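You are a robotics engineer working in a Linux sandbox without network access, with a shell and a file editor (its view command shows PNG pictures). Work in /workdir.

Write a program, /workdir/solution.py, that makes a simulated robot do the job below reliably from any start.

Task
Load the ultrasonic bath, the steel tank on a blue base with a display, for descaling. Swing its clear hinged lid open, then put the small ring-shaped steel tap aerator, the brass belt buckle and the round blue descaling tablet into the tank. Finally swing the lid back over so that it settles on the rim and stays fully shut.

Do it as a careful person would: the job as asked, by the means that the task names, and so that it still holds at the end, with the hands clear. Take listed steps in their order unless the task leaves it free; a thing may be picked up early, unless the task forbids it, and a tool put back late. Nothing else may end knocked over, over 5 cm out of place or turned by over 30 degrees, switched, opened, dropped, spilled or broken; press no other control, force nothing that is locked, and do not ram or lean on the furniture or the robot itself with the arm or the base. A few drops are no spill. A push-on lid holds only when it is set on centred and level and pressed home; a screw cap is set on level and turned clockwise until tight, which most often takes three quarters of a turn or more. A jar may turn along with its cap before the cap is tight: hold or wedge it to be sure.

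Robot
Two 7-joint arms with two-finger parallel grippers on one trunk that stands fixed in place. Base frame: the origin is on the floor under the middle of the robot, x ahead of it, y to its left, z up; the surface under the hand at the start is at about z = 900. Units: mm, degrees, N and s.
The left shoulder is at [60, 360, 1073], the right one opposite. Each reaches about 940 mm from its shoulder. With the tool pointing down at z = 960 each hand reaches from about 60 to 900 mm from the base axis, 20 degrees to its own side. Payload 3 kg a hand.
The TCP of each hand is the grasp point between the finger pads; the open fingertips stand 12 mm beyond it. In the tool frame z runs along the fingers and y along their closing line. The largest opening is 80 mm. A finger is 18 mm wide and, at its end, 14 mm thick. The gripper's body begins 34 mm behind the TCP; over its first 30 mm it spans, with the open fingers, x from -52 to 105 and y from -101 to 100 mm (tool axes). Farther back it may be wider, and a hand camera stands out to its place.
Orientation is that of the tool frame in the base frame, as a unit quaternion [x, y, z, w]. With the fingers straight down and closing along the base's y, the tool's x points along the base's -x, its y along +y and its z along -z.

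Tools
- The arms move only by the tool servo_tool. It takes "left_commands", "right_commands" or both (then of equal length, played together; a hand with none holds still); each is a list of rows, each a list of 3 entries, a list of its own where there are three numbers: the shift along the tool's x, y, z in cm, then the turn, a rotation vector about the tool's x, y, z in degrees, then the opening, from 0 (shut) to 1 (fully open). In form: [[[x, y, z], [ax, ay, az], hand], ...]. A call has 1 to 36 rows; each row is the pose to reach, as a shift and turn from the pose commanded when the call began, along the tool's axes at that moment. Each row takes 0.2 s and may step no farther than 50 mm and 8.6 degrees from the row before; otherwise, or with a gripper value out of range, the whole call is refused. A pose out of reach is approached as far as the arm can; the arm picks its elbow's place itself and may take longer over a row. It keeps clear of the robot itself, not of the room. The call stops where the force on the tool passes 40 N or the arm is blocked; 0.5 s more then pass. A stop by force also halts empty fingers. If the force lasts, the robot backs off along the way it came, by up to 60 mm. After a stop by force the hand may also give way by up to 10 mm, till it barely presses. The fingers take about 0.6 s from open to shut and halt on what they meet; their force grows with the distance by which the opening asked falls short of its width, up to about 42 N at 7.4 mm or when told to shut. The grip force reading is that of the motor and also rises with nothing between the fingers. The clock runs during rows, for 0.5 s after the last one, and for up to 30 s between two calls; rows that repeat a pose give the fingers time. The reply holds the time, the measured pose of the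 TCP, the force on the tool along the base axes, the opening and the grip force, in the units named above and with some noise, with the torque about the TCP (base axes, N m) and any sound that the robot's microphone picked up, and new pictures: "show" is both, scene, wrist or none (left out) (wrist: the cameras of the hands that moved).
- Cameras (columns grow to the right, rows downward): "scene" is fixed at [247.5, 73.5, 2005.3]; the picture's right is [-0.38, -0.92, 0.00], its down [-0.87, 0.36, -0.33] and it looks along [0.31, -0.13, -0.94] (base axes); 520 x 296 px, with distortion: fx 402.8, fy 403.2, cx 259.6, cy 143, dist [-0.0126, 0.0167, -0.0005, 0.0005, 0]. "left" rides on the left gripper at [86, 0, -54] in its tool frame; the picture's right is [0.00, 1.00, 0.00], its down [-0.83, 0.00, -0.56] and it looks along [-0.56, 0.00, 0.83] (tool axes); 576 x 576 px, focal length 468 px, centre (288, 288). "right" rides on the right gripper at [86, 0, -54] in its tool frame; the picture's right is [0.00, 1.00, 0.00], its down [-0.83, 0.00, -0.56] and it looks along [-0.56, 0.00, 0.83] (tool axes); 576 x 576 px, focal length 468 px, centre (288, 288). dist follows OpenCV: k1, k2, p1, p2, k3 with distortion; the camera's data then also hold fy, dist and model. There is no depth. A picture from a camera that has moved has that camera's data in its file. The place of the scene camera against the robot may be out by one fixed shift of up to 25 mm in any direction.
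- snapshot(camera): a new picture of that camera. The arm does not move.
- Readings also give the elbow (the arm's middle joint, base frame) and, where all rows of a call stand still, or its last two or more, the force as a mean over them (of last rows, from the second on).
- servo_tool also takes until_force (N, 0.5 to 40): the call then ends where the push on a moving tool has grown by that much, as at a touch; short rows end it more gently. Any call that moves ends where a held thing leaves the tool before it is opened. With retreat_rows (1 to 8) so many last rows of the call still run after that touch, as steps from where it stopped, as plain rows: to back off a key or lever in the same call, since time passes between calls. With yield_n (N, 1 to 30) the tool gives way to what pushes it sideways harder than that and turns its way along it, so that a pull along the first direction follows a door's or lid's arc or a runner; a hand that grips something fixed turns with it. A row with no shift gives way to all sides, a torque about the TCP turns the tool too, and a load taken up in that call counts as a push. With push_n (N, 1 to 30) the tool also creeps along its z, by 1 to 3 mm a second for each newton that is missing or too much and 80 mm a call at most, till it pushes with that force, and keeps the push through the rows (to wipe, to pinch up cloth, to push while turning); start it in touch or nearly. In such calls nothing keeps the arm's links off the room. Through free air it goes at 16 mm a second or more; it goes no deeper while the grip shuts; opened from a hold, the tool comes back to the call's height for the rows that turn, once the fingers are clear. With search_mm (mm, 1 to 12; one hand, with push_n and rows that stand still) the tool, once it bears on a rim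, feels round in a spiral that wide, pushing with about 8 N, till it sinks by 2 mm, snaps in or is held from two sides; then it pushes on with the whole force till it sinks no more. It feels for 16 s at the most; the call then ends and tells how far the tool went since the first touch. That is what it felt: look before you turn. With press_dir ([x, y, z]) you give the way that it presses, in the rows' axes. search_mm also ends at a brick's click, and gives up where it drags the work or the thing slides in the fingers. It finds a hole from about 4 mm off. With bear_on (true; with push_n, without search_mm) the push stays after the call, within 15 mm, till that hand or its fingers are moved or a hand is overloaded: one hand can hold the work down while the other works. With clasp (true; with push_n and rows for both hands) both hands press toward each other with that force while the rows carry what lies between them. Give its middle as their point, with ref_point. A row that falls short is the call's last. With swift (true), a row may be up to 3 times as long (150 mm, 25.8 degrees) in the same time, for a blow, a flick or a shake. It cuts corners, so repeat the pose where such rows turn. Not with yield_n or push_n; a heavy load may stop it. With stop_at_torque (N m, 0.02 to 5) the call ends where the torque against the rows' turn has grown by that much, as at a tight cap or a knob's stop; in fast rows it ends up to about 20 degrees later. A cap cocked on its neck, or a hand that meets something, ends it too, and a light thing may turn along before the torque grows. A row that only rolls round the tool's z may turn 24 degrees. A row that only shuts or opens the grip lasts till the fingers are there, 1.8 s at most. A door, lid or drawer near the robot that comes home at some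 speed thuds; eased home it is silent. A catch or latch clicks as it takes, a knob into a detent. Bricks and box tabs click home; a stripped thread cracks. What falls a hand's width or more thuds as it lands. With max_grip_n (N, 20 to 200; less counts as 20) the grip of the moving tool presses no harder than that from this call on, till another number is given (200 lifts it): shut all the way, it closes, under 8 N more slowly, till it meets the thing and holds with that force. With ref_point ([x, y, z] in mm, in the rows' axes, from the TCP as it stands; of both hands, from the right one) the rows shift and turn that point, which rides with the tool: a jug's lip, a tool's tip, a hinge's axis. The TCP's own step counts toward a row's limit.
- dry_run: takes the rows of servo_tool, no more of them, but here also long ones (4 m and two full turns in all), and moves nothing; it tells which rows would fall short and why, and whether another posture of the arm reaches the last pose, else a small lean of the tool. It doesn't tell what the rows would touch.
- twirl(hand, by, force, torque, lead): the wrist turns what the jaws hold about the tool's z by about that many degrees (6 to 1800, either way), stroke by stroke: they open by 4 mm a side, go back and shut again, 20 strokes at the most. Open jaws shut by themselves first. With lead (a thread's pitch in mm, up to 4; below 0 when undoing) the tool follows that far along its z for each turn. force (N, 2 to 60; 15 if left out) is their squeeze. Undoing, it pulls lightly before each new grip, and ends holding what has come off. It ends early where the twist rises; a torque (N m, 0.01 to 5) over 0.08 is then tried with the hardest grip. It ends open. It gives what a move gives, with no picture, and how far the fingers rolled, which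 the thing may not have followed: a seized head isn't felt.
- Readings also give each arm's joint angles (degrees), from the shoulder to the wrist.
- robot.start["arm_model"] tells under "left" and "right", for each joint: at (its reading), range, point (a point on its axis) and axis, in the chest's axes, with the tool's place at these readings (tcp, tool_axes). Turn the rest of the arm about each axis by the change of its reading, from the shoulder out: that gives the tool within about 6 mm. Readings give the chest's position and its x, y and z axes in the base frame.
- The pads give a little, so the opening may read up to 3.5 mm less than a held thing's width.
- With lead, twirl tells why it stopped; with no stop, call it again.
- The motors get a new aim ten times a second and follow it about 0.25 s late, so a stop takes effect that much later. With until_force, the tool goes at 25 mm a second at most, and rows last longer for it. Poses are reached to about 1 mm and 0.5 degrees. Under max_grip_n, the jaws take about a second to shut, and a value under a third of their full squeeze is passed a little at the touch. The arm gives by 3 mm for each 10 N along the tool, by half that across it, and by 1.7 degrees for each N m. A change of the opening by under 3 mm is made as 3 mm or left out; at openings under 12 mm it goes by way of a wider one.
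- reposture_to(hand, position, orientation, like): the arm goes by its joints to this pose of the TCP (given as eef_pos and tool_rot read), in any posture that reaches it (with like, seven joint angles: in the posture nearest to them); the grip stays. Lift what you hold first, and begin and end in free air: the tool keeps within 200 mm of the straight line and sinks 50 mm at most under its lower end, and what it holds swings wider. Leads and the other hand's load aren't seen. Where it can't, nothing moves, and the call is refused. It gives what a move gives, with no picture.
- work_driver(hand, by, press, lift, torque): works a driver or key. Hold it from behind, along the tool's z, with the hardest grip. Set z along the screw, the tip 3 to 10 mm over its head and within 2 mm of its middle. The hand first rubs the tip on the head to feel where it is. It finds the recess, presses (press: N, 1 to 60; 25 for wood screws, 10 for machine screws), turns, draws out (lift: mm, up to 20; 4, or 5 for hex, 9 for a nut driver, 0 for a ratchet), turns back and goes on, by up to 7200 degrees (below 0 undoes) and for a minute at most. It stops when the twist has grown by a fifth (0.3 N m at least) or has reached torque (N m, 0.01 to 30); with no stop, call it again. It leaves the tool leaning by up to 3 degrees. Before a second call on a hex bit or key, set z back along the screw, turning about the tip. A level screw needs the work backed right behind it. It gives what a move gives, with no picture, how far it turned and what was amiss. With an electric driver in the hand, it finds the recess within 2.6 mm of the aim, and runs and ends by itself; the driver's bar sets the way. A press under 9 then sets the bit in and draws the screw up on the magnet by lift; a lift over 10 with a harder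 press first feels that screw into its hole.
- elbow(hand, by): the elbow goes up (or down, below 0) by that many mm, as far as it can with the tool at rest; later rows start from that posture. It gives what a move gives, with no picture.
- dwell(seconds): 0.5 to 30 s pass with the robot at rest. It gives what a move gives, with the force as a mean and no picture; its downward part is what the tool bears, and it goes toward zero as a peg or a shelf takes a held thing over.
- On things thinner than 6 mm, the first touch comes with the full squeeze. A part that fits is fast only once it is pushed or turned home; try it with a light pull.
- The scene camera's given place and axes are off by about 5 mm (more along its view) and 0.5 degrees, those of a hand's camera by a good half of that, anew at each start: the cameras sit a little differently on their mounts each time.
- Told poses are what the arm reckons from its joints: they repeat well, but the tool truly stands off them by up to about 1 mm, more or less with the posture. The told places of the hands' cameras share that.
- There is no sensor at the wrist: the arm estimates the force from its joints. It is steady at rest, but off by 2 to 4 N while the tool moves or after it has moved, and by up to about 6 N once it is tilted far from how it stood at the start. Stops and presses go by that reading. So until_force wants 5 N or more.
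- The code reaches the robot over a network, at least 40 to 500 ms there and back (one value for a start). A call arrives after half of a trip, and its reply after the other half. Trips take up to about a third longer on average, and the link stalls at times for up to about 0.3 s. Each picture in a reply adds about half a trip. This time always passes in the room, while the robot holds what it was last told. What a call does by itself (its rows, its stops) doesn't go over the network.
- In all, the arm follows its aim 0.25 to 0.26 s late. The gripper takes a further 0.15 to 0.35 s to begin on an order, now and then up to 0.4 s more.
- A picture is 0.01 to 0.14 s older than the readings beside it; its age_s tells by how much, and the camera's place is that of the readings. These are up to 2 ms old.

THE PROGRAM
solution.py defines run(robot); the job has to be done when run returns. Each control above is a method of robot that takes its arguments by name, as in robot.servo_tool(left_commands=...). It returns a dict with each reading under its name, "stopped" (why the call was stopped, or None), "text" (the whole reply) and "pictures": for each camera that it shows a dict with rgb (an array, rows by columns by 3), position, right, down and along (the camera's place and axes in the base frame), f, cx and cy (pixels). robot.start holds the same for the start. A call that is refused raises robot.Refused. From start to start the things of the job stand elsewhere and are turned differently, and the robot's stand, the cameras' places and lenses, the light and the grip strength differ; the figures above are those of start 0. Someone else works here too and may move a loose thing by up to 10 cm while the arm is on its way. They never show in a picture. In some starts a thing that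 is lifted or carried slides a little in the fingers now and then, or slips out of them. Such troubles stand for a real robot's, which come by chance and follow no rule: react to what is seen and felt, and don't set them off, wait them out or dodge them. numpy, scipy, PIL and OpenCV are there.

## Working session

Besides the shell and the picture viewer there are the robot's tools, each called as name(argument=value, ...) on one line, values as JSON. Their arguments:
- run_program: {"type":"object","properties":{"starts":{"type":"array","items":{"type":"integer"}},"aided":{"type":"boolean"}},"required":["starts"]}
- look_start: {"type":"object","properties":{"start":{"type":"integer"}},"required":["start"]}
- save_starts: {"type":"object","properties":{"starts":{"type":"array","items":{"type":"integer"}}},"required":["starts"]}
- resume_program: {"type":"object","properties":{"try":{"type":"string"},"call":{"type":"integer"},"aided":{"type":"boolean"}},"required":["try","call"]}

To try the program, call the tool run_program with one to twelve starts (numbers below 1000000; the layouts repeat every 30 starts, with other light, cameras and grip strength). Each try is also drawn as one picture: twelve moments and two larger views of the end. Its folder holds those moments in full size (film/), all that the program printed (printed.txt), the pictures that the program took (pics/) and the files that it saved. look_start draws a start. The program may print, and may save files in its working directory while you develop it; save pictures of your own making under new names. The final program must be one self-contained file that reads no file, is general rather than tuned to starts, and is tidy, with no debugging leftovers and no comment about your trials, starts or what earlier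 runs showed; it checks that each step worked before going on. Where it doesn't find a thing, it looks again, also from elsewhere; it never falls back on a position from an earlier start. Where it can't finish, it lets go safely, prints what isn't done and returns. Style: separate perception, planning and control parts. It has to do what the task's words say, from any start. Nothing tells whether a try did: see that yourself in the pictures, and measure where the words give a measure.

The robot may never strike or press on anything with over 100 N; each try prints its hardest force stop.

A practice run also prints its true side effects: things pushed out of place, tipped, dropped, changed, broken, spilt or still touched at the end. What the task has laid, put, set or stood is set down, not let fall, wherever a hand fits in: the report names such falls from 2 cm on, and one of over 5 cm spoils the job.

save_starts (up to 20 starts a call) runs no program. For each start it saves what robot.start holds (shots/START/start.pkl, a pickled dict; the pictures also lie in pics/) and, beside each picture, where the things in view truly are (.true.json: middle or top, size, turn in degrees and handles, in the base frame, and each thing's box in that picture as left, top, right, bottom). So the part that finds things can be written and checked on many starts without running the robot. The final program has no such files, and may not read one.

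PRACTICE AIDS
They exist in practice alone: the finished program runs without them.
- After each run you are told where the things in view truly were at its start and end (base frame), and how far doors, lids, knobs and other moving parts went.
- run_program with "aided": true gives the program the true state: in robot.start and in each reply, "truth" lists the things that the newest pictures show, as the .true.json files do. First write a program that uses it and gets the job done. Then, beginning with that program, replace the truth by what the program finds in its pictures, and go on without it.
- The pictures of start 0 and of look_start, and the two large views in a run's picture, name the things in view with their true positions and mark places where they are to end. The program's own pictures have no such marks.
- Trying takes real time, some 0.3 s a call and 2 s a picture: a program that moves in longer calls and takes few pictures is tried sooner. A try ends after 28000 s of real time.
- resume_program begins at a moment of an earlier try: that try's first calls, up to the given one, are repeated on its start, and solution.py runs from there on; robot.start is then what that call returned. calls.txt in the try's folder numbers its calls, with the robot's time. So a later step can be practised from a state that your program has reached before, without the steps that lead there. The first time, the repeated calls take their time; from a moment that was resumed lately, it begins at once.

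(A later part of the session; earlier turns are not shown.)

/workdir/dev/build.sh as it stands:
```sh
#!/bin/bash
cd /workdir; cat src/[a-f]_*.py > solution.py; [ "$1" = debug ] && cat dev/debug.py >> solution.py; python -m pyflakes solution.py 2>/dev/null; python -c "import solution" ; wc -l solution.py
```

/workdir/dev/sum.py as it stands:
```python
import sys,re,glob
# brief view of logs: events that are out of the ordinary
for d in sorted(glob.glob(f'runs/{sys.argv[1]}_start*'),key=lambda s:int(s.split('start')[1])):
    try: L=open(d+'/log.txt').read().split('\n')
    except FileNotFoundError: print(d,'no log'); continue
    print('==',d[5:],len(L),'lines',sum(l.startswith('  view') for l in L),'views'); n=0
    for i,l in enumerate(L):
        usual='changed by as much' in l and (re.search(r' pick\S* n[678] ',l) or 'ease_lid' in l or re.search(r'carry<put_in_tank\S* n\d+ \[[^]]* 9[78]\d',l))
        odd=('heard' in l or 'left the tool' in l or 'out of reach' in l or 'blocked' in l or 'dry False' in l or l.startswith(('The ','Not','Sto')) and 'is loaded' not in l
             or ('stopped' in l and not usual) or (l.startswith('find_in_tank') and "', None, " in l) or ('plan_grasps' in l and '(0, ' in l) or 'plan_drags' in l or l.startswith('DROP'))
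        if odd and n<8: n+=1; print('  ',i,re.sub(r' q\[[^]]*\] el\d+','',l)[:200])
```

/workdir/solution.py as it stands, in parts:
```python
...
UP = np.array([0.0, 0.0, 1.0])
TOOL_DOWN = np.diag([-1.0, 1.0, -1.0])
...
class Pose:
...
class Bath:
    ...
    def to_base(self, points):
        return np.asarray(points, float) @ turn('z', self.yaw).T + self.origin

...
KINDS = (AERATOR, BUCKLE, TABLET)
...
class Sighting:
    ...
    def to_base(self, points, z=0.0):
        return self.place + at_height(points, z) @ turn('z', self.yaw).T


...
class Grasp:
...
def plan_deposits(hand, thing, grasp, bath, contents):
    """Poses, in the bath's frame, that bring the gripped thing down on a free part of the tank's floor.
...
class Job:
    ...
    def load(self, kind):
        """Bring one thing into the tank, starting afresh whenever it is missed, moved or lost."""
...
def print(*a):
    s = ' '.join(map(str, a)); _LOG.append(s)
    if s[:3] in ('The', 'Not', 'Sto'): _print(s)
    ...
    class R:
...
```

```bash
cd /workdir && sed -i 's/ pick\\S\* n\[678\] / pick\\S* n\\d+ /' dev/sum.py && python dev/sum.py 026 && grep -n "carry\|Slip\|slipped\|plan_\|left the tool" runs/026_start155/log.txt | cut -c1-220
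```

```text
== 026_start124 158 lines 25 views
== 026_start127 152 lines 24 views
== 026_start136 154 lines 25 views
== 026_start155 225 lines 35 views
   77 plan_drags (0.4s): (99, (array([ 9.6, 54.2,  0. ]), array([ 0., -0.,  0.])))
   82   t157 r drag_clear<load n9 [604.5  10.8 920.9] [ 0. -0.  0.] F[-2.8, -0.4, 1.1] w0.0 ["stopped in row 9 (right hand): the force on the tool changed by as much as was asked; the commanded pose now lie
   105   t206 l carry<put_in_tank<load n16 [ 613.9   59.5 1098.6] [-43.   0.   0.] F[-0.8, -0.3, -0.1] w11.9 ['heard: thud', 'stopped in row 8 (left hand): the held thing left the tool; the commanded pose is
   107 The belt buckle slipped out of the fingers.
   131   t241 l carry<put_in_tank<load n14 [587.  117.8 994.3] [-14.   0.   0.] F[-0.3, -0.9, 0.3] w0.0 ['stopped in row 4 (left hand): the held thing left the tool; the commanded pose is now the measured on
   133 The belt buckle slipped out of the fingers.
45:plan_grasps (1.0s): (228, [(array([ 0., -0.,  0.]), 24.0), (array([15., -0.,  0.]), 24.0), (array([30., -0.,  0.]), 24.0)])
47:plan_deposits (0.5s): (188, array([-25. , -54. ,  82.9]))
56:  t100 l carry<put_in_tank<load n14 [ 634.4  -19.5 1134.9] [-0.  0.  0.] F[0.0, -0.8, -0.2] w23.0 q[22 26 16 75 -7 81 37] el1324 
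59:  t105 l carry<put_in_tank<load n16 [ 773.2  -73.5 1006. ] [  0.   6. -27.] F[-0.6, 0.3, -0.2] w23.0 q[17 52 20 57  8 54 22] el1205 
60:  t108 l carry<put_in_tank<load n10 [773.8 -73.7 980.8] [  0.   6. -27.] F[0.5, 0.4, 0.5] w23.0 q[17 54 19 59  8 52 21] el1198 
77:plan_grasps (0.3s): (53, [(array([-15.,  -0.,   0.]), 60.0), (array([11., -0.,  0.]), 60.0), (array([-2., -0.,  0.]), 60.0)])
78:plan_drags (0.4s): (99, (array([ 9.6, 54.2,  0. ]), array([ 0., -0.,  0.])))
95:plan_grasps (0.3s): (50, [(array([-43.,  -0.,   0.]), 48.0), (array([-43.,  -0.,   0.]), 48.0), (array([ 2., -0.,  0.]), 60.0)])
97:plan_deposits (0.5s): (61, array([-16. ,  36. ,  95.4]))
106:  t206 l carry<put_in_tank<load n16 [ 613.9   59.5 1098.6] [-43.   0.   0.] F[-0.8, -0.3, -0.1] w11.9 q[ 14  14  16  97  -4  69 -12] el1361 ['heard: thud', 'stopped in row 8 (left hand): the held thing left the tool;
107:  t207 l set_fingers<grip<carry<put_in_tank<load n3 [ 613.9   59.4 1098.7] [-43.   0.   0.] F[-1.0, -0.4, -0.1] w0.0 q[ 14  14  16  97  -4  69 -12] el1361 
108:The belt buckle slipped out of the fingers.
121:plan_grasps (0.6s): (153, [(array([-14.,  -0.,   0.]), 48.0), (array([-14.,  -0.,   0.]), 48.0), (array([-14.,  -0.,   0.]), 48.0)])
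123:plan_deposits (0.6s): (61, array([-16. ,  36. ,  95.4]))
132:  t241 l carry<put_in_tank<load n14 [587.  117.8 994.3] [-14.   0.   0.] F[-0.3, -0.9, 0.3] w0.0 q[ 14  10  12 117  -3  52  13] el1369 ['stopped in row 4 (left hand): the held thing left the tool; the commanded pose 
133:  t243 l set_fingers<grip<carry<put_in_tank<load n3 [587.  117.9 994.4] [-14.   0.   0.] F[-0.6, -1.3, 0.3] w0.0 q[ 14  10  12 117  -3  52  13] el1369 
134:The belt buckle slipped out of the fingers.
144:plan_grasps (0.8s): (178, [(array([-8., -0.,  0.]), 48.0), (array([-8., -0.,  0.]), 48.0), (array([-8., -0.,  0.]), 48.0)])
146:plan_deposits (0.7s): (61, array([-16. ,  36. ,  95.4]))
155:  t276 l carry<put_in_tank<load n15 [ 633.3  -18.8 1134.9] [-0.  0. -0.] F[-0.4, -0.6, 0.3] w47.6 q[22 25 15 75 -6 80 37] el1325 
158:  t280 l carry<put_in_tank<load n15 [ 782.4   16.8 1017.5] [-0. 20. 18.] F[-2.3, -1.0, -0.5] w47.6 q[ 28  49   4  56 -31  70  44] el1218 
159:  t283 l carry<put_in_tank<load n10 [782.9  16.1 993.9] [-0. 20. 18.] F[-0.5, -0.8, -0.3] w47.6 q[ 28  50   4  58 -31  68  45] el1213 
176:plan_grasps (1.2s): (285, [(array([ 0., -0.,  0.]), 38.0), (array([15., -0.,  0.]), 38.0), (array([-15.,  -0.,   0.]), 38.0)])
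178:plan_deposits (1.2s): (222, array([  2. , -30. ,  96.4]))
187:  t336 r carry<put_in_tank<load n20 [ 635.   -20.9 1135.1] [-0. -0.  0.] F[-1.5, -0.2, -2.8] w36.3 q[-11  30  56  81 -25  82  45] el1322 
190:  t341 r carry<put_in_tank<load n16 [ 801.6  -49.6 1018.8] [ -0.  20. -15.] F[-1.8, 1.6, -0.3] w36.3 q[  7  53  38  58 -55  74  48] el1212 
191:  t344 r carry<put_in_tank<load n10 [800.4 -50.1 994.9] [ -0.  20. -15.] F[-1.3, 1.6, -1.2] w36.3 q[  7  54  37  59 -56  72  50] el1207 
```

View /workdir/runs/026_start155/film.png

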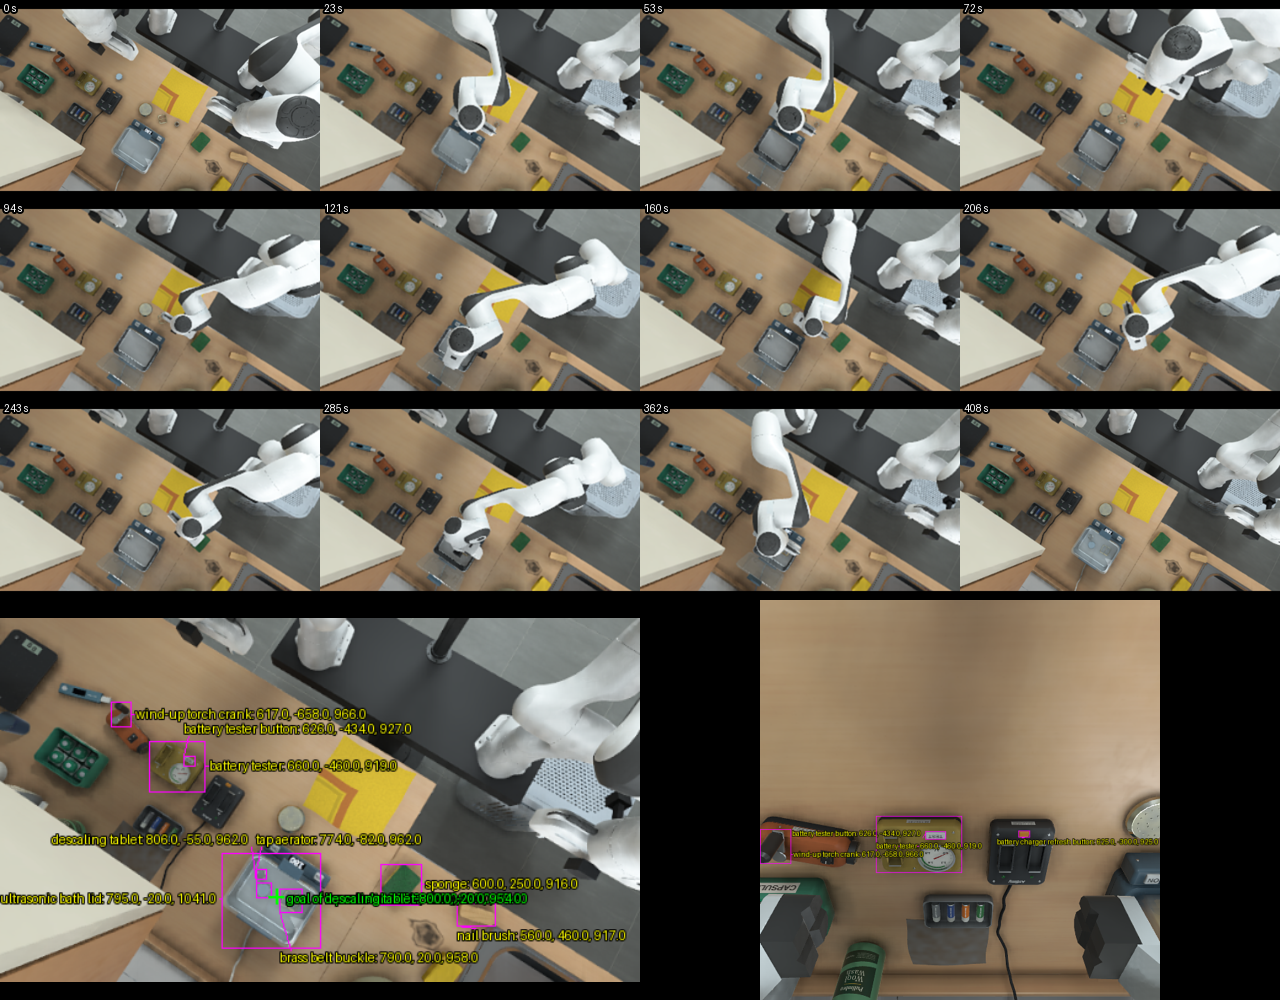

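```bash
cd /workdir && dev/build.sh && cat dev/t31.py && sed -n 110,203p src/a_head.py
```

```text
1261 solution.py
import sys; sys.path.insert(0,'.')
from solution import *
def eul(R):
    y,t,r=Rotation.from_matrix(R@TOOL_DOWN).as_euler('ZYX',degrees=True); return int(round(-t)),int(round(r))
for bx,by in [(750,-20),(750,30),(750,80),(800,-20),(800,30),(800,80)]:
    b=Bath(bx,by,0.); s=f'{bx},{by}: '
    for hand in SIDES:
        s+=hand[0]+' '
        for k in KINDS:
            th=Sighting(k,np.array([500.,0,900]),0,1); g=Grasp(Pose(th.place+(12+k.tip_gap)*UP,TOOL_DOWN),k.grips[0],True)
            D=plan_deposits(hand,th,g,b,[])
            s+=f'{D[0].position[2]-66-k.tip_gap:.0f}{eul(D[0].axes)} ' if D else 'none '
    print(s)
    def origin(self):
        return np.array([self.x, self.y, COUNTER_Z])

    def to_base(self, points):
        return np.asarray(points, float) @ turn('z', self.yaw).T + self.origin

    def to_own(self, points):
        return (np.asarray(points, float) - self.origin) @ turn('z', self.yaw)

    def covers(self, point):
        """Whether the point lies within the base's outline or behind it, as far back as the open lid."""
        x, y, _ = self.to_own(point)
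        return BASE_MIDDLE[0] - BASE_HALF[0] < x < OPEN_LID_MIDDLE[0] + OPEN_LID_HALF[0] and abs(y) < BASE_HALF[1]

    def place(self, pose):
        """A pose given in the bath's frame, in the base frame."""
        return Pose(self.to_base(pose.position), turn('z', self.yaw) @ pose.axes)

    def on_lid(self, points, angle):
        """Points given from the hinge with the lid shut, in the base frame at this lid angle."""
        return self.to_base(HINGE + np.asarray(points) @ turn('y', angle).T)

    def lid_angle(self, tab):
        """The lid's angle when its tab is gripped at this place."""
        x, _, z = self.to_own(tab) - HINGE
        return math.degrees(math.atan2(z, -x) - math.atan2(TAB_GRIP[2], -TAB_GRIP[0]))


@dataclass(eq=False)
class Kind:
    """What one of the things looks like from above, and how it is gripped."""
    name: str
    footprint: np.ndarray   # polygon round the whole thing
    height: float
    lines: list             # points and directions of each line that shows as an edge
    lines_z: float
    line_blur: float
    sure_match: float       # a fit of its lines that needs no second opinion
    grips: dict             # its width between the fingers, by the hand's turn against it
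    tip_gap: float = 3.5    # fingertips over the counter while gripping; at 0 they feel for it
    grip_force: float = 30.0
    yaws: range = range(1)  # the turns that look different
    windows: tuple = ()     # places where the ground shows through it
    blue: bool = False

    @property
    def widths(self):
        return set(self.grips.values())

    @property
    def radius(self):
        return float(np.linalg.norm(self.footprint, axis=1).max())


def quarter_circles(radius):
    return list(zip(*(np.array_split(a, 4) for a in outline_points(circle(radius)))))


def bars(*ends):
    return [outline_points(pair, 2.0) for pair in ends]


AERATOR = Kind(
    name='tap aerator', footprint=circle(12.0), height=16.0,
    lines=quarter_circles(11.2), lines_z=16.0, line_blur=1.0, sure_match=0.68,
    grips=dict.fromkeys(range(0, 90, 15), 24.0))
BUCKLE = Kind(
    name='belt buckle', footprint=rounded_square(25.0, 13.0), height=10.0,
    lines=bars(*[[(-16, y), (16, y)] for y in (-22, 0, 22)], *[[(x, -18), (x, 18)] for x in (-20.5, 20.5)]),
    lines_z=4.0, line_blur=1.5, sure_match=0.6, yaws=range(0, 180, 10), windows=((0, -11), (0, 11)),
    grips={0: 48.0, 32: 60.0, 45: 60.0, 58: 60.0}, tip_gap=0.0, grip_force=40.0)
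TABLET = Kind(
    name='descaling tablet', footprint=circle(19.0), height=16.0,
    lines=quarter_circles(18.5), lines_z=12.0, line_blur=1.0, sure_match=0.68, blue=True,
    grips=dict.fromkeys(range(0, 90, 15), 38.0))
KINDS = (AERATOR, BUCKLE, TABLET)


@dataclass
class Sighting:
    kind: Kind
    place: np.ndarray       # the middle of its foot
    yaw: float
    score: float

    def to_base(self, points, z=0.0):
        return self.place + at_height(points, z) @ turn('z', self.yaw).T


@dataclass
class Grasp:
    pose: Pose
    width: float
    firm: bool              # a flat thing is held firmly only by its sides, with the fingers upright
```

```bash
cd /workdir && cat > dev/t32.py <<'E'
import sys; sys.path.insert(0,'.')
from solution import *
def eul(R):
    y,t,r=Rotation.from_matrix(R@TOOL_DOWN).as_euler('ZYX',degrees=True); return int(round(-t)),int(round(r))
for bx,by in [(750,-20),(750,30),(750,80),(800,-20),(800,30),(800,80)]:
    b=Bath(bx,by,0.)
    for hands in ('llr','rlr','rrr','lrr','lll'):
        s=f'{bx},{by} {hands}: '; cont=[]
        for k,h in zip(KINDS,hands):
            hand='left' if h=='l' else 'right'
            th=Sighting(k,np.array([500.,0,900]),0,1); g=Grasp(Pose(th.place+(12+k.tip_gap)*UP,TOOL_DOWN),k.grips[0],True)
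            D=plan_deposits(hand,th,g,b,cont)
            if not D: s+='none '; continue
            d=D[0]; mid=d.position+d.axes@np.array([0,0,12+k.tip_gap-k.height/2])
            s+=f'{mid[2]-k.height/2-54:.0f}@{d.position[:2].astype(int)}{eul(d.axes)}  '
            cont.append(Sighting(k,b.to_base((mid[0],mid[1],54)),0,1))
        print(s)
E
python dev/t32.py; python - <<'E'
import glob,json
for s in range(20):
    f=glob.glob(f'/workdir/shots/{s}/pics/*scene.true.json')
    if not f: continue
    T=json.load(open(f[0]))
    T=T if isinstance(T,list) else T.get('things',T)
    out=[]
    for t in T:
        n=t.get('name','')
        if n in('tap aerator','brass belt buckle','descaling tablet','ultrasonic bath'):
            p=t.get('middle') or t.get('top'); out.append((n.split()[-1][:4],int(p[0]),int(p[1])))
    print(s,sorted(out))
E
```

```text
750,-20 llr: 14@[-25  54](6, 27)  17@[-16 -42](0, -21)  16@[ 2 30](0, 15)  
750,-20 rlr: 11@[-25  48](0, 24)  17@[-16 -42](0, -21)  16@[ 2 30](0, 15)  
750,-20 rrr: 11@[-25  48](0, 24)  17@[-16 -36](0, -18)  16@[ 2 30](0, 15)  
750,-20 lrr: 14@[-25  54](6, 27)  17@[-16 -36](0, -18)  16@[ 2 30](0, 15)  
750,-20 lll: 14@[-25  54](6, 27)  17@[-16 -42](0, -21)  22@[ 2 30](12, 15)  
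750,30 llr: 11@[-25  48](0, 24)  17@[-16 -42](0, -21)  19@[ 2 30](6, 15)  
750,30 rlr: 11@[-25  48](0, 24)  17@[-16 -42](0, -21)  19@[ 2 30](6, 15)  
750,30 rrr: 11@[-25  48](0, 24)  19@[-25 -42](6, -21)  19@[ 2 30](6, 15)  
750,30 lrr: 11@[-25  48](0, 24)  19@[-25 -42](6, -21)  19@[ 2 30](6, 15)  
750,30 lll: 11@[-25  48](0, 24)  17@[-16 -42](0, -21)  19@[ 2 30](6, 15)  
750,80 llr: 11@[-25  48](0, 24)  17@[-16 -42](0, -21)  19@[ 2 36](12, 18)  
750,80 rlr: 11@[-25  48](0, 24)  17@[-16 -42](0, -21)  19@[ 2 36](12, 18)  
750,80 rrr: 11@[-25  48](0, 24)  28@[ -7 -42](20, -21)  19@[ 2 36](12, 18)  
750,80 lrr: 11@[-25  48](0, 24)  28@[ -7 -42](20, -21)  19@[ 2 36](12, 18)  
750,80 lll: 11@[-25  48](0, 24)  17@[-16 -42](0, -21)  16@[ 2 30](0, 15)  
800,-20 llr: 14@[-25 -54](6, -27)  30@[-16  36](20, 18)  28@[  2 -30](20, -15)  
800,-20 rlr: 11@[-25  48](0, 24)  19@[-25 -42](6, -21)  19@[ 2 36](12, 18)  
800,-20 rrr: 11@[-25  48](0, 24)  25@[-25 -42](12, -21)  19@[ 2 36](12, 18)  
800,-20 lrr: 14@[-25 -54](6, -27)  20@[-16  36](6, 18)  28@[  2 -30](20, -15)  
800,-20 lll: 14@[-25 -54](6, -27)  30@[-16  36](20, 18)  28@[  2 -30](20, -15)  
800,30 llr: 11@[-25 -48](0, -24)  23@[-16  36](12, 18)  28@[-16 -30](20, -15)  
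800,30 rlr: 14@[-25  54](6, 27)  17@[-25 -42](0, -21)  28@[ 2 30](20, 15)  
800,30 rrr: 14@[-25  54](6, 27)  30@[-16 -36](20, -18)  28@[ 2 30](20, 15)  
800,30 lrr: 11@[-25 -48](0, -24)  23@[-16  36](12, 18)  28@[-16 -30](20, -15)  
800,30 lll: 11@[-25 -48](0, -24)  23@[-16  36](12, 18)  22@[  2 -30](12, -15)  
800,80 llr: 13@[-16  48](6, 24)  17@[-16 -42](0, -21)  27@[-16  36](20, 18)  
800,80 rlr: 23@[-16  54](20, 27)  17@[-16 -42](0, -21)  27@[-16  36](20, 18)  
800,80 rrr: 23@[-16  54](20, 27)  30@[-16  36](20, 18)  29@[-7 48](20, 27)  
800,80 lrr: 13@[-16  48](6, 24)  30@[-16  36](20, 18)  29@[-7 48](20, 27)  
800,80 lll: 13@[-16  48](6, 24)  17@[-16 -42](0, -21)  22@[ 2 30](12, 15)  Traceback (most recent call last):
  File "<stdin>", line 11, in <module>
TypeError: 'NoneType' object is not subscriptable
```

```bash
cd /workdir && cat src/b_perc1.py src/c_perc2.py
```

```text
# ======================================================================================
# Perception
# ======================================================================================

LIKELY_MATCH, GOOD_MATCH, STRONG_MATCH, PERFECT_MATCH = 0.35, 0.5, 0.58, 0.8
PANEL_MATCH, TAB_MATCH = 0.45, 0.6


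class View:
    """A hand camera's picture with the camera's place, corrected by its measured mount."""

    def __init__(self, picture, tcp, mount):
        self.rgb = np.ascontiguousarray(picture['rgb'], np.uint8)
        self.focal = float(picture['f'])
        self.centre = np.array([picture['cx'], picture['cy']]) - 0.5
        told = np.array([picture['right'], picture['down'], picture['along']], float)
        tool = told.T @ CAMERA_AXES
        self.origin = np.asarray(tcp) + tool @ CAMERA_PLACE + mount[:3] @ told
        self.axes = turn('z', mount[3]) @ told
        self.log = np.log(self.rgb.astype(np.float32) + 8.0)
        self.gray = np.log(self.rgb.astype(np.float32).mean(-1) + 8.0)
        self.clear = np.zeros(self.gray.shape, np.float32)
        self.clear[2:-2, 2:-2] = 1.0
        self.clear[400:, :150] = self.clear[400:, -150:] = 0.0

    def project(self, points):
        local = (np.asarray(points, float) - self.origin) @ self.axes.T
        return self.centre + self.focal * local[..., :2] / np.maximum(local[..., 2:], 1.0)

    def read(self, image, points):
        return sample(image, self.project(points))

    def sees(self, points):
        return self.read(self.clear, points) > 0.99


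class Plan:
    """A level grid of points at one height, for looking at a picture as if from above."""

    def __init__(self, low, high, z, step):
        self.low, self.step = np.array(low, float), step
        xs, ys = (np.arange(low[k], high[k], step) for k in range(2))
        self.points = grid(xs, ys, [z]).reshape(len(xs), len(ys), 3)

    def place(self, row, column):
        return self.low + self.step * np.array([row, column])

    def pixels(self, points):
        return (points[..., :2] - self.low)[..., ::-1] / self.step


def sample(image, pixels):
    """The image's values at these pixels, of any array shape; zero outside the picture."""
    flat = np.clip(pixels.reshape(-1, 2), -9, 9999).astype(np.float32)
    padded = np.pad(flat, ((0, -len(flat) % 1024), (0, 0))).reshape(-1, 1024, 2)
    values = cv2.remap(image, padded, None, cv2.INTER_LINEAR)
    return values.reshape(-1, *image.shape[2:])[:len(flat)].reshape(pixels.shape[:-1] + image.shape[2:])


def gradient(image, sigma):
    smooth = cv2.GaussianBlur(image, (0, 0), sigma)
    return np.stack([cv2.Sobel(smooth, cv2.CV_32F, 1, 0), cv2.Sobel(smooth, cv2.CV_32F, 0, 1)], -1) / 8


def warmth(view, points):
    """How much redder than blue the picture is at these points."""
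    colours = view.read(view.log, points)
    return colours[..., 0] - colours[..., 2]


def climb(score, start, steps, rounds=4):
    """Maximise score (of an array of parameter rows) on ever finer grids round start."""
    best, steps = np.array(start, float), np.array(steps, float)
    offsets = grid(*[(-1, 0, 1)] * len(best))
    for _ in range(rounds):
        for _ in range(6):
            trials = best + offsets * steps
            values = score(trials)
            best = trials[np.argmax(values)]
            if not offsets[np.argmax(values)].any():
                break
        steps = steps / 2
    return best, float(values.max())


def measure_mount(picture):
    """The camera's offset on the hand (shift along its axes, roll), from the open pads' outline.

    Returns the offset and how well the outline fits, from 0 to 1."""
    gray = np.log(picture['rgb'].astype(np.float32).mean(-1) + 8.0)
    centre = np.array([picture['cx'], picture['cy']]) - 0.5
    points, normals = [], []
    for side in (1, -1):
        on_pad, along = outline_points((PAD_OUTLINE * [1, side, 1] - CAMERA_PLACE) @ CAMERA_AXES.T, 1.0)
        way = along[:, :2] * on_pad[:, 2:] - on_pad[:, :2] * along[:, 2:]
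        points.append(on_pad)
        normals.append(side * way[:, ::-1] * [-1, 1] / np.linalg.norm(way, axis=1, keepdims=True))
    points, normals = np.vstack(points), np.vstack(normals)

    def scorer(sigma):
        slope = gradient(gray, sigma)

        def score(mounts):
            local = points - mounts[:, None, :3]
            flat = (local[..., 0] + 1j * local[..., 1]) / local[..., 2] * np.exp(1j * np.radians(mounts[:, 3:]))
            pixels = centre + picture['f'] * np.stack([flat.real, flat.imag], -1)
            return np.tanh((sample(slope, pixels) * normals).sum(-1) * sigma / 0.2).mean(-1)
        return score

    shifts = np.arange(-9.0, 9.1, 1.0)
    trials = grid(shifts, shifts, np.arange(-8.0, 8.1, 2.0), [0.0])
    rough, _ = climb(scorer(3.0), trials[np.argmax(scorer(3.0)(trials))], (0.5, 0.5, 1.0, 0.4), 2)
    return climb(scorer(1.2), rough, (0.2, 0.2, 0.4, 0.2), 3)


def panel_pattern(x, y):
    """The brightness of the bath's control panel round its middle (two keys, a lit display), and its extent."""
    x, y = np.abs(x), np.abs(y)
    value = np.zeros(x.shape, np.float32)
    value[(x < 10) & (y < 25)] = -0.7
    value[(x < 8) & (y < 19)] = 0.7
    value[(x < 10) & (np.abs(y - 70) < 12)] = 1.0
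    return value, ((x < 15) & (y < 96)).astype(np.float32)


def match_panel(view, plan, yaw):
    """How well each plan point fits the middle of the panel at this yaw, from -1 to 1."""
    def mean(image, weights):
        return cv2.filter2D(image.astype(np.float32), -1, weights)

    half = np.abs(turn('z', yaw)[:2, :2]) @ (15, 96) // plan.step + 1
    offsets = grid(*[np.arange(-h, h + 1) * plan.step for h in half], [0.0]) @ turn('z', yaw)
    value, mask = (a.reshape((2 * half + 1).astype(int)) for a in panel_pattern(offsets[:, 0], offsets[:, 1]))
    value, mask = (value - value[mask > 0].mean()) * mask, mask / mask.sum()
    top = view.read(cv2.GaussianBlur(view.gray, (0, 0), 1.0), plan.points)
    spread = np.maximum(mean(top * top, mask) - mean(top, mask) ** 2, 0) + 0.02
    match = mean(top, value * mask) / np.sqrt(spread * (value ** 2 * mask).sum())
    seen_and_blue = (mean(view.sees(plan.points), mask) >= 0.97) & (mean(warmth(view, plan.points), mask) <= 0)
    return np.where(seen_and_blue, match, -1.0)


def find_bath(view, near=None):
    """The bath's place, from its control panel; None where that isn't seen."""
    if near is None:
        plan, yaws = Plan((300, -600), (1050, 600), COUNTER_Z + PANEL_Z, 3.0), np.arange(-40, 41, 5.0)
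    else:
        middle = near.to_base((PANEL_X, 0, 0))[:2]
        plan, yaws = Plan(middle - 220, middle + 220, COUNTER_Z + PANEL_Z, 3.0), near.yaw + np.arange(-20, 21, 5.0)
    matches = np.array([match_panel(view, plan, yaw) for yaw in yaws])
    best, row, column = np.unravel_index(matches.argmax(), matches.shape)
    return fit_panel(view, (*plan.place(row, column), yaws[best])) if matches.max() > PANEL_MATCH else None


def fit_panel(view, guess):
    """Refine the panel's middle and yaw by the outlines of its keys and of its display."""
    points, normals = [], []
    for middle, half, sign in ((70, 11.5, 1), (-70, 11.5, 1), (0, 25, -1)):
        box = np.array([(-1, -1, 0), (1, -1, 0), (1, 1, 0), (-1, 1, 0)]) * (9.7, half, 0)
        edge, along = outline_points(box, 1.5)
        inward = np.cross(UP, along)
        height = 44.0 + 4.0 * (sign > 0) * (inward[:, 0] < 0.5)
        points.append(edge + (0, middle, 0) + np.outer(height, UP))
        normals.append(sign * inward)
    points, normals = np.vstack(points), np.vstack(normals)

    def scorer(sigma):
        slope = gradient(view.gray, sigma)

        def score(poses):
            turns = turn('z', poses[:, 2:]).transpose(0, 2, 1)
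            placed = points @ turns + at_height(poses, COUNTER_Z)[:, None]
            pixels = view.project(placed)
            across = view.project(placed + normals @ turns) - pixels
            across /= np.linalg.norm(across, axis=-1, keepdims=True)
            return np.tanh((sample(slope, pixels) * across).sum(-1) * sigma / 0.3).mean(-1)
        return score

    trials = guess + grid(np.arange(-6, 6.1, 1.5), np.arange(-4.5, 4.6, 1.5), np.arange(-7.5, 7.6, 1.5))
    rough, _ = climb(scorer(2.0), trials[np.argmax(scorer(2.0)(trials))], (1.0, 1.0, 1.0), 2)
    (x, y, yaw), _ = climb(scorer(1.0), rough, (0.5, 0.5, 0.5))
    middle = np.array([x, y, 0]) - turn('z', yaw) @ (PANEL_X, 0, 0)
    return Bath(float(middle[0]), float(middle[1]), float(yaw))



def measure_lid(view, bath):
    """The lid's angle, from the outline of its dark tab; None where the tab isn't seen."""
    red = cv2.GaussianBlur(view.log[..., 0], (0, 0), 1.0)
    angles, scores = np.arange(-3.0, LID_STOP + 4.0, 0.25), []
    for angle in angles:
        corners = bath.on_lid(TAB_CORNERS, angle)
        hull = cv2.convexHull(view.project(corners).clip(-300, 900).astype(np.float32))[:, 0]
        if len(hull) < 3 or not view.sees(corners.mean(0)):
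            scores.append(0.0)
            continue
        edge, along = outline_points(hull, 4.0)
        outward = along[:, ::-1] * [1, -1] * view.focal / np.linalg.norm(corners.mean(0) - view.origin)
        reach = np.array([1.0, 2.0, 3.5])[:, None, None] * outward
        contrast = (sample(red, edge + reach) - sample(red, edge - reach)) * sample(view.clear, edge + reach)
        scores.append(np.tanh(contrast / 0.25).mean())
    return float(angles[np.argmax(scores)]) if max(scores) > TAB_MATCH else None


def edge_field(view, plan, blur):
    """Each plan point's edge as a vector at twice its angle, of length near 1 where it is distinct."""
    colours = view.read(view.log, plan.points)
    gray = colours.mean(-1)
    slopes = [gradient(c, 0.8) for c in [gray] + [2.0 * (colours[..., k] - gray) for k in range(3)]]
    doubled = sum(np.dstack([s[..., 1] ** 2 - s[..., 0] ** 2, 2 * s[..., 0] * s[..., 1]]) for s in slopes)
    energy = sum((s ** 2).sum(-1) for s in slopes)
    doubled, energy = (cv2.GaussianBlur(a, (0, 0), blur) for a in (doubled, energy))
    seen = cv2.erode(view.sees(plan.points).astype(np.uint8), np.ones((7, 7)))
    return doubled * (seen / (energy + 0.025 ** 2))[..., None]


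def doubled_normals(along):
    """What the edge field holds on lines that run in these directions."""
    x, y = along[..., 0], along[..., 1]
    return np.stack([y * y - x * x, -2 * x * y], -1)


def correlate_lines(edges, kind, yaw):
    """How well the edges fit the kind's lines on average, with the thing at each plan point."""
    points, along = (np.vstack(parts) @ turn('z', yaw)[:2, :2].T for parts in zip(*kind.lines))
    half = int(np.abs(points).max()) + 2
    kernel = np.zeros((2 * half + 1, 2 * half + 1, 2), np.float32)
    np.add.at(kernel, tuple((np.round(points).astype(int) + half).T), doubled_normals(along) / len(points))
    return sum(cv2.filter2D(edges[..., k], -1, kernel[..., k]) for k in range(2))


def fit_lines(edges, plan, kind, guess):
    """Refine a place and yaw. The score, up to 1, is high only where every line is there."""
    def score(poses):
        turns = turn('z', poses[:, 2:])[:, :2, :2].transpose(0, 2, 1)
        fits = [(sample(edges, plan.pixels(points @ turns + poses[:, None, :2]))
                 * doubled_normals(along @ turns)).sum(-1).mean(-1) for points, along in kind.lines]
        return (np.mean(fits, 0) + np.min(fits, 0)) / 2
    return climb(score, guess, (1.0, 1.0, 2.0 if len(kind.yaws) > 1 else 0.0), 2)


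def match_shape(view, kind, low, high, z):
    """The places in this range, on a surface at height z, that show the kind's lines and colour."""
    plan = Plan(low, high, z + kind.lines_z, 1.0)
    edges = edge_field(view, plan, kind.line_blur)
    fits = np.array([correlate_lines(edges, kind, yaw) for yaw in kind.yaws])
    best = fits.max(0)
    found = []
    for row, column in np.argwhere((best == cv2.dilate(best, np.ones((25, 25)))) & (best > LIKELY_MATCH)):
        guess = (*plan.place(row, column), kind.yaws[fits[:, row, column].argmax()])
        (x, y, yaw), score = fit_lines(edges, plan, kind, guess)
        found.append(Sighting(kind, np.array([x, y, z]), yaw, score))
    return [s for s in found if s.score > GOOD_MATCH and has_its_colour(view, s)]


def best_of(sightings):
    return max(sightings, key=lambda s: s.score, default=None)


def has_its_colour(view, sighting):
    """Bright light bleaches the pale blue, so next to none is asked of a near perfect outline."""
    middle = sighting.to_base(circle(8.0), sighting.kind.lines_z)
    warmest = 0.1 if sighting.score > PERFECT_MATCH else -0.08
    return not sighting.kind.blue or np.median(warmth(view, middle)) < warmest


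def lies_in_the_open(view, sighting):
    """Whether the light, warm colour of wood or cloth surrounds it, and no window shows anything dark and cold."""
    def light_and_warm(outline):
        points = sighting.to_base(outline)
        return view.read(view.gray, points) > np.percentile(view.gray, 75) - 0.8, warmth(view, points) > 0.15

    around = np.logical_and(*light_and_warm(circle(sighting.kind.radius + 12)))
    windows = [np.logical_or(*light_and_warm(circle(5.0) + middle)) for middle in sighting.kind.windows]
    return all(part.mean() > 0.5 for part in [around, *windows])


def find_on_counter(view, kind, near=None):
    """Sightings of the kind, all over the counter or round a given place and at its height; best first."""
    region = (*COUNTER_RANGE, COUNTER_Z) if near is None else (near[:2] - 170, near[:2] + 170, near[2])
    return sorted((s for s in match_shape(view, kind, *region) if lies_in_the_open(view, s)), key=lambda s: -s.score)


def triangulate(first_view, first, second_view, second):
    """The first sighting, moved to the height at which both pictures agree on its place."""
    rays = [s.place + s.kind.lines_z * UP - view.origin for view, s in ((first_view, first), (second_view, second))]
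    first_slope, second_slope = (ray / ray[2] for ray in rays)
    parallax = first_slope - second_slope
    rise = (second.place - first.place) @ parallax / max(parallax @ parallax, 0.01)
    place = first.place + rise * first_slope
    on_counter = place[2] < COUNTER_Z + 7.0
    return Sighting(first.kind, at_height(place, COUNTER_Z) if on_counter else place, first.yaw, first.score)


def sharpness(view, plan):
    colours = cv2.split(view.read(view.log, plan.points))
    return np.max([np.linalg.norm(gradient(colour, 0.8), axis=-1) for colour in colours], 0)


def fresh_patches(before, after, kind):
    """Rough sightings: patches of the kind's size whose edges an earlier picture from the same place lacks."""
    plan = Plan(*COUNTER_RANGE, COUNTER_Z + kind.lines_z, 1.0)
    seen = cv2.erode((before.sees(plan.points) & after.sees(plan.points)).astype(np.uint8), np.ones((9, 9)))
    fresh = sharpness(after, plan) - 1.5 * cv2.dilate(sharpness(before, plan), np.ones((3, 3))) > 0.05
    fresh = cv2.morphologyEx(seen * fresh, cv2.MORPH_CLOSE, np.ones((5, 5)))
    for contour in cv2.findContours(fresh, cv2.RETR_EXTERNAL, cv2.CHAIN_APPROX_NONE)[0]:
        (column, row), sides, angle = cv2.minAreaRect(contour)
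        fit = 1.0 - np.abs(np.divide(sides, np.ptp(kind.footprint) + 4.0) - 1.0).max()
        patch = Sighting(kind, at_height(plan.place(row, column), COUNTER_Z), -angle, fit)
        if fit > 0.6 and after.sees(patch.to_base(circle(kind.radius + 8.0), kind.lines_z)).all():
            yield patch


def find_newcomer(earlier, later, kind, bath):
    """What has turned up outside the bath between two surveys, however it lies; or None."""
    patches = (patch for before, after in zip(earlier, later) for patch in fresh_patches(before, after, kind))
    return best_of(patch for patch in patches if not bath.covers(patch.place))


def centre_on_edges(view, thing):
    """The sighting moved to the middle of the nearest patch of edges of its size; None without one."""
    plan = Plan(thing.place[:2] - 80, thing.place[:2] + 80, thing.place[2] + 0.7 * thing.kind.height, 1.0)
    steps = np.arange(-50.0, 51.0)
    beyond = np.hypot(*np.meshgrid(steps, steps)) - thing.kind.radius - 3.5
    inside, around = beyond < 0.0, (beyond >= 0.0) & (beyond < 12.0)
    edges = np.tanh((sharpness(view, plan) / 0.12) ** 2)
    contrast = cv2.filter2D(edges, -1, inside / inside.sum() - around / around.sum())
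    contrast[np.linalg.norm(plan.points[..., :2] - thing.place[:2], axis=-1) > 18.0] = 0.0
    place = plan.place(*np.unravel_index(contrast.argmax(), contrast.shape))
    sighting = Sighting(thing.kind, at_height(place, thing.place[2]), thing.yaw, float(contrast.max()))
    return sighting if sighting.score > 0.15 else None


def see_again(view, thing, fallen):
    """A new sighting close to an earlier one; or None. A fallen thing may not show its usual outline."""
    kind = thing.kind
    found = match_shape(view, kind, thing.place[:2] - 90, thing.place[:2] + 90, thing.place[2])
    best = best_of(s for s in found if np.linalg.norm(s.place - thing.place) < kind.radius + 10.0)
    return centre_on_edges(view, thing) if fallen and (best is None or best.score < kind.sure_match) else best


def find_in_tank(view, bath):
    """What is seen on the tank's floor, by kind. Where two kinds fit one place, the better fit has it."""
    middle, found = bath.origin[:2], {}
    matches = [s for kind in KINDS for s in match_shape(view, kind, middle - 130, middle + 130, COUNTER_Z + TANK_FLOOR)]
    for match in sorted(matches, key=lambda s: -s.score):
        inside = (np.abs(bath.to_own(match.place)[:2]) < np.subtract(TANK_INSIDE, 6)).all()
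        if inside and all(np.linalg.norm(match.place - other.place) > 12.0 for other in found.values()):
            found.setdefault(match.kind, match)
    return found


def still_there(before, after):
    """Whether two sightings show the same thing in the same place."""
    turned = abs((after.yaw - before.yaw + 45) % 90 - 45)
    return np.linalg.norm(after.place - before.place) < 9.0 and turned < 12.0


class Clutter:
    """Where the counter round a thing is not bare wood."""

    def __init__(self, view, thing):
        self.plan = Plan(thing.place[:2] - 170, thing.place[:2] + 170, COUNTER_Z, 1.0)
        red, green, blue = view.read(cv2.GaussianBlur(view.log, (0, 0), 1.5), self.plan.points).transpose(2, 0, 1)
        wood = (np.abs(red - green - 0.18) < 0.13) & (np.abs(green - blue - 0.25) < 0.2)
        edgy = np.linalg.norm(edge_field(view, self.plan, 1.5), axis=-1) > 0.75
        taken = ((edgy | ~wood) & view.sees(self.plan.points)).astype(np.uint8)
        foot, top = (thing.to_base(thing.kind.footprint, z) for z in (0.0, thing.kind.height))
        behind = view.origin + (top - view.origin) * (COUNTER_Z - view.origin[2]) / (top[0, 2] - view.origin[2])
        own = cv2.convexHull(self.plan.pixels(np.vstack([foot, behind])).astype(np.int32))
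        cv2.fillConvexPoly(taken, own, 0)
        cv2.polylines(taken, [own], True, 0, 11)
        self.taken = cv2.GaussianBlur(taken.astype(np.float32), (0, 0), 3.0)

    def under(self, points):
        return sample(self.taken, self.plan.pixels(points))
```

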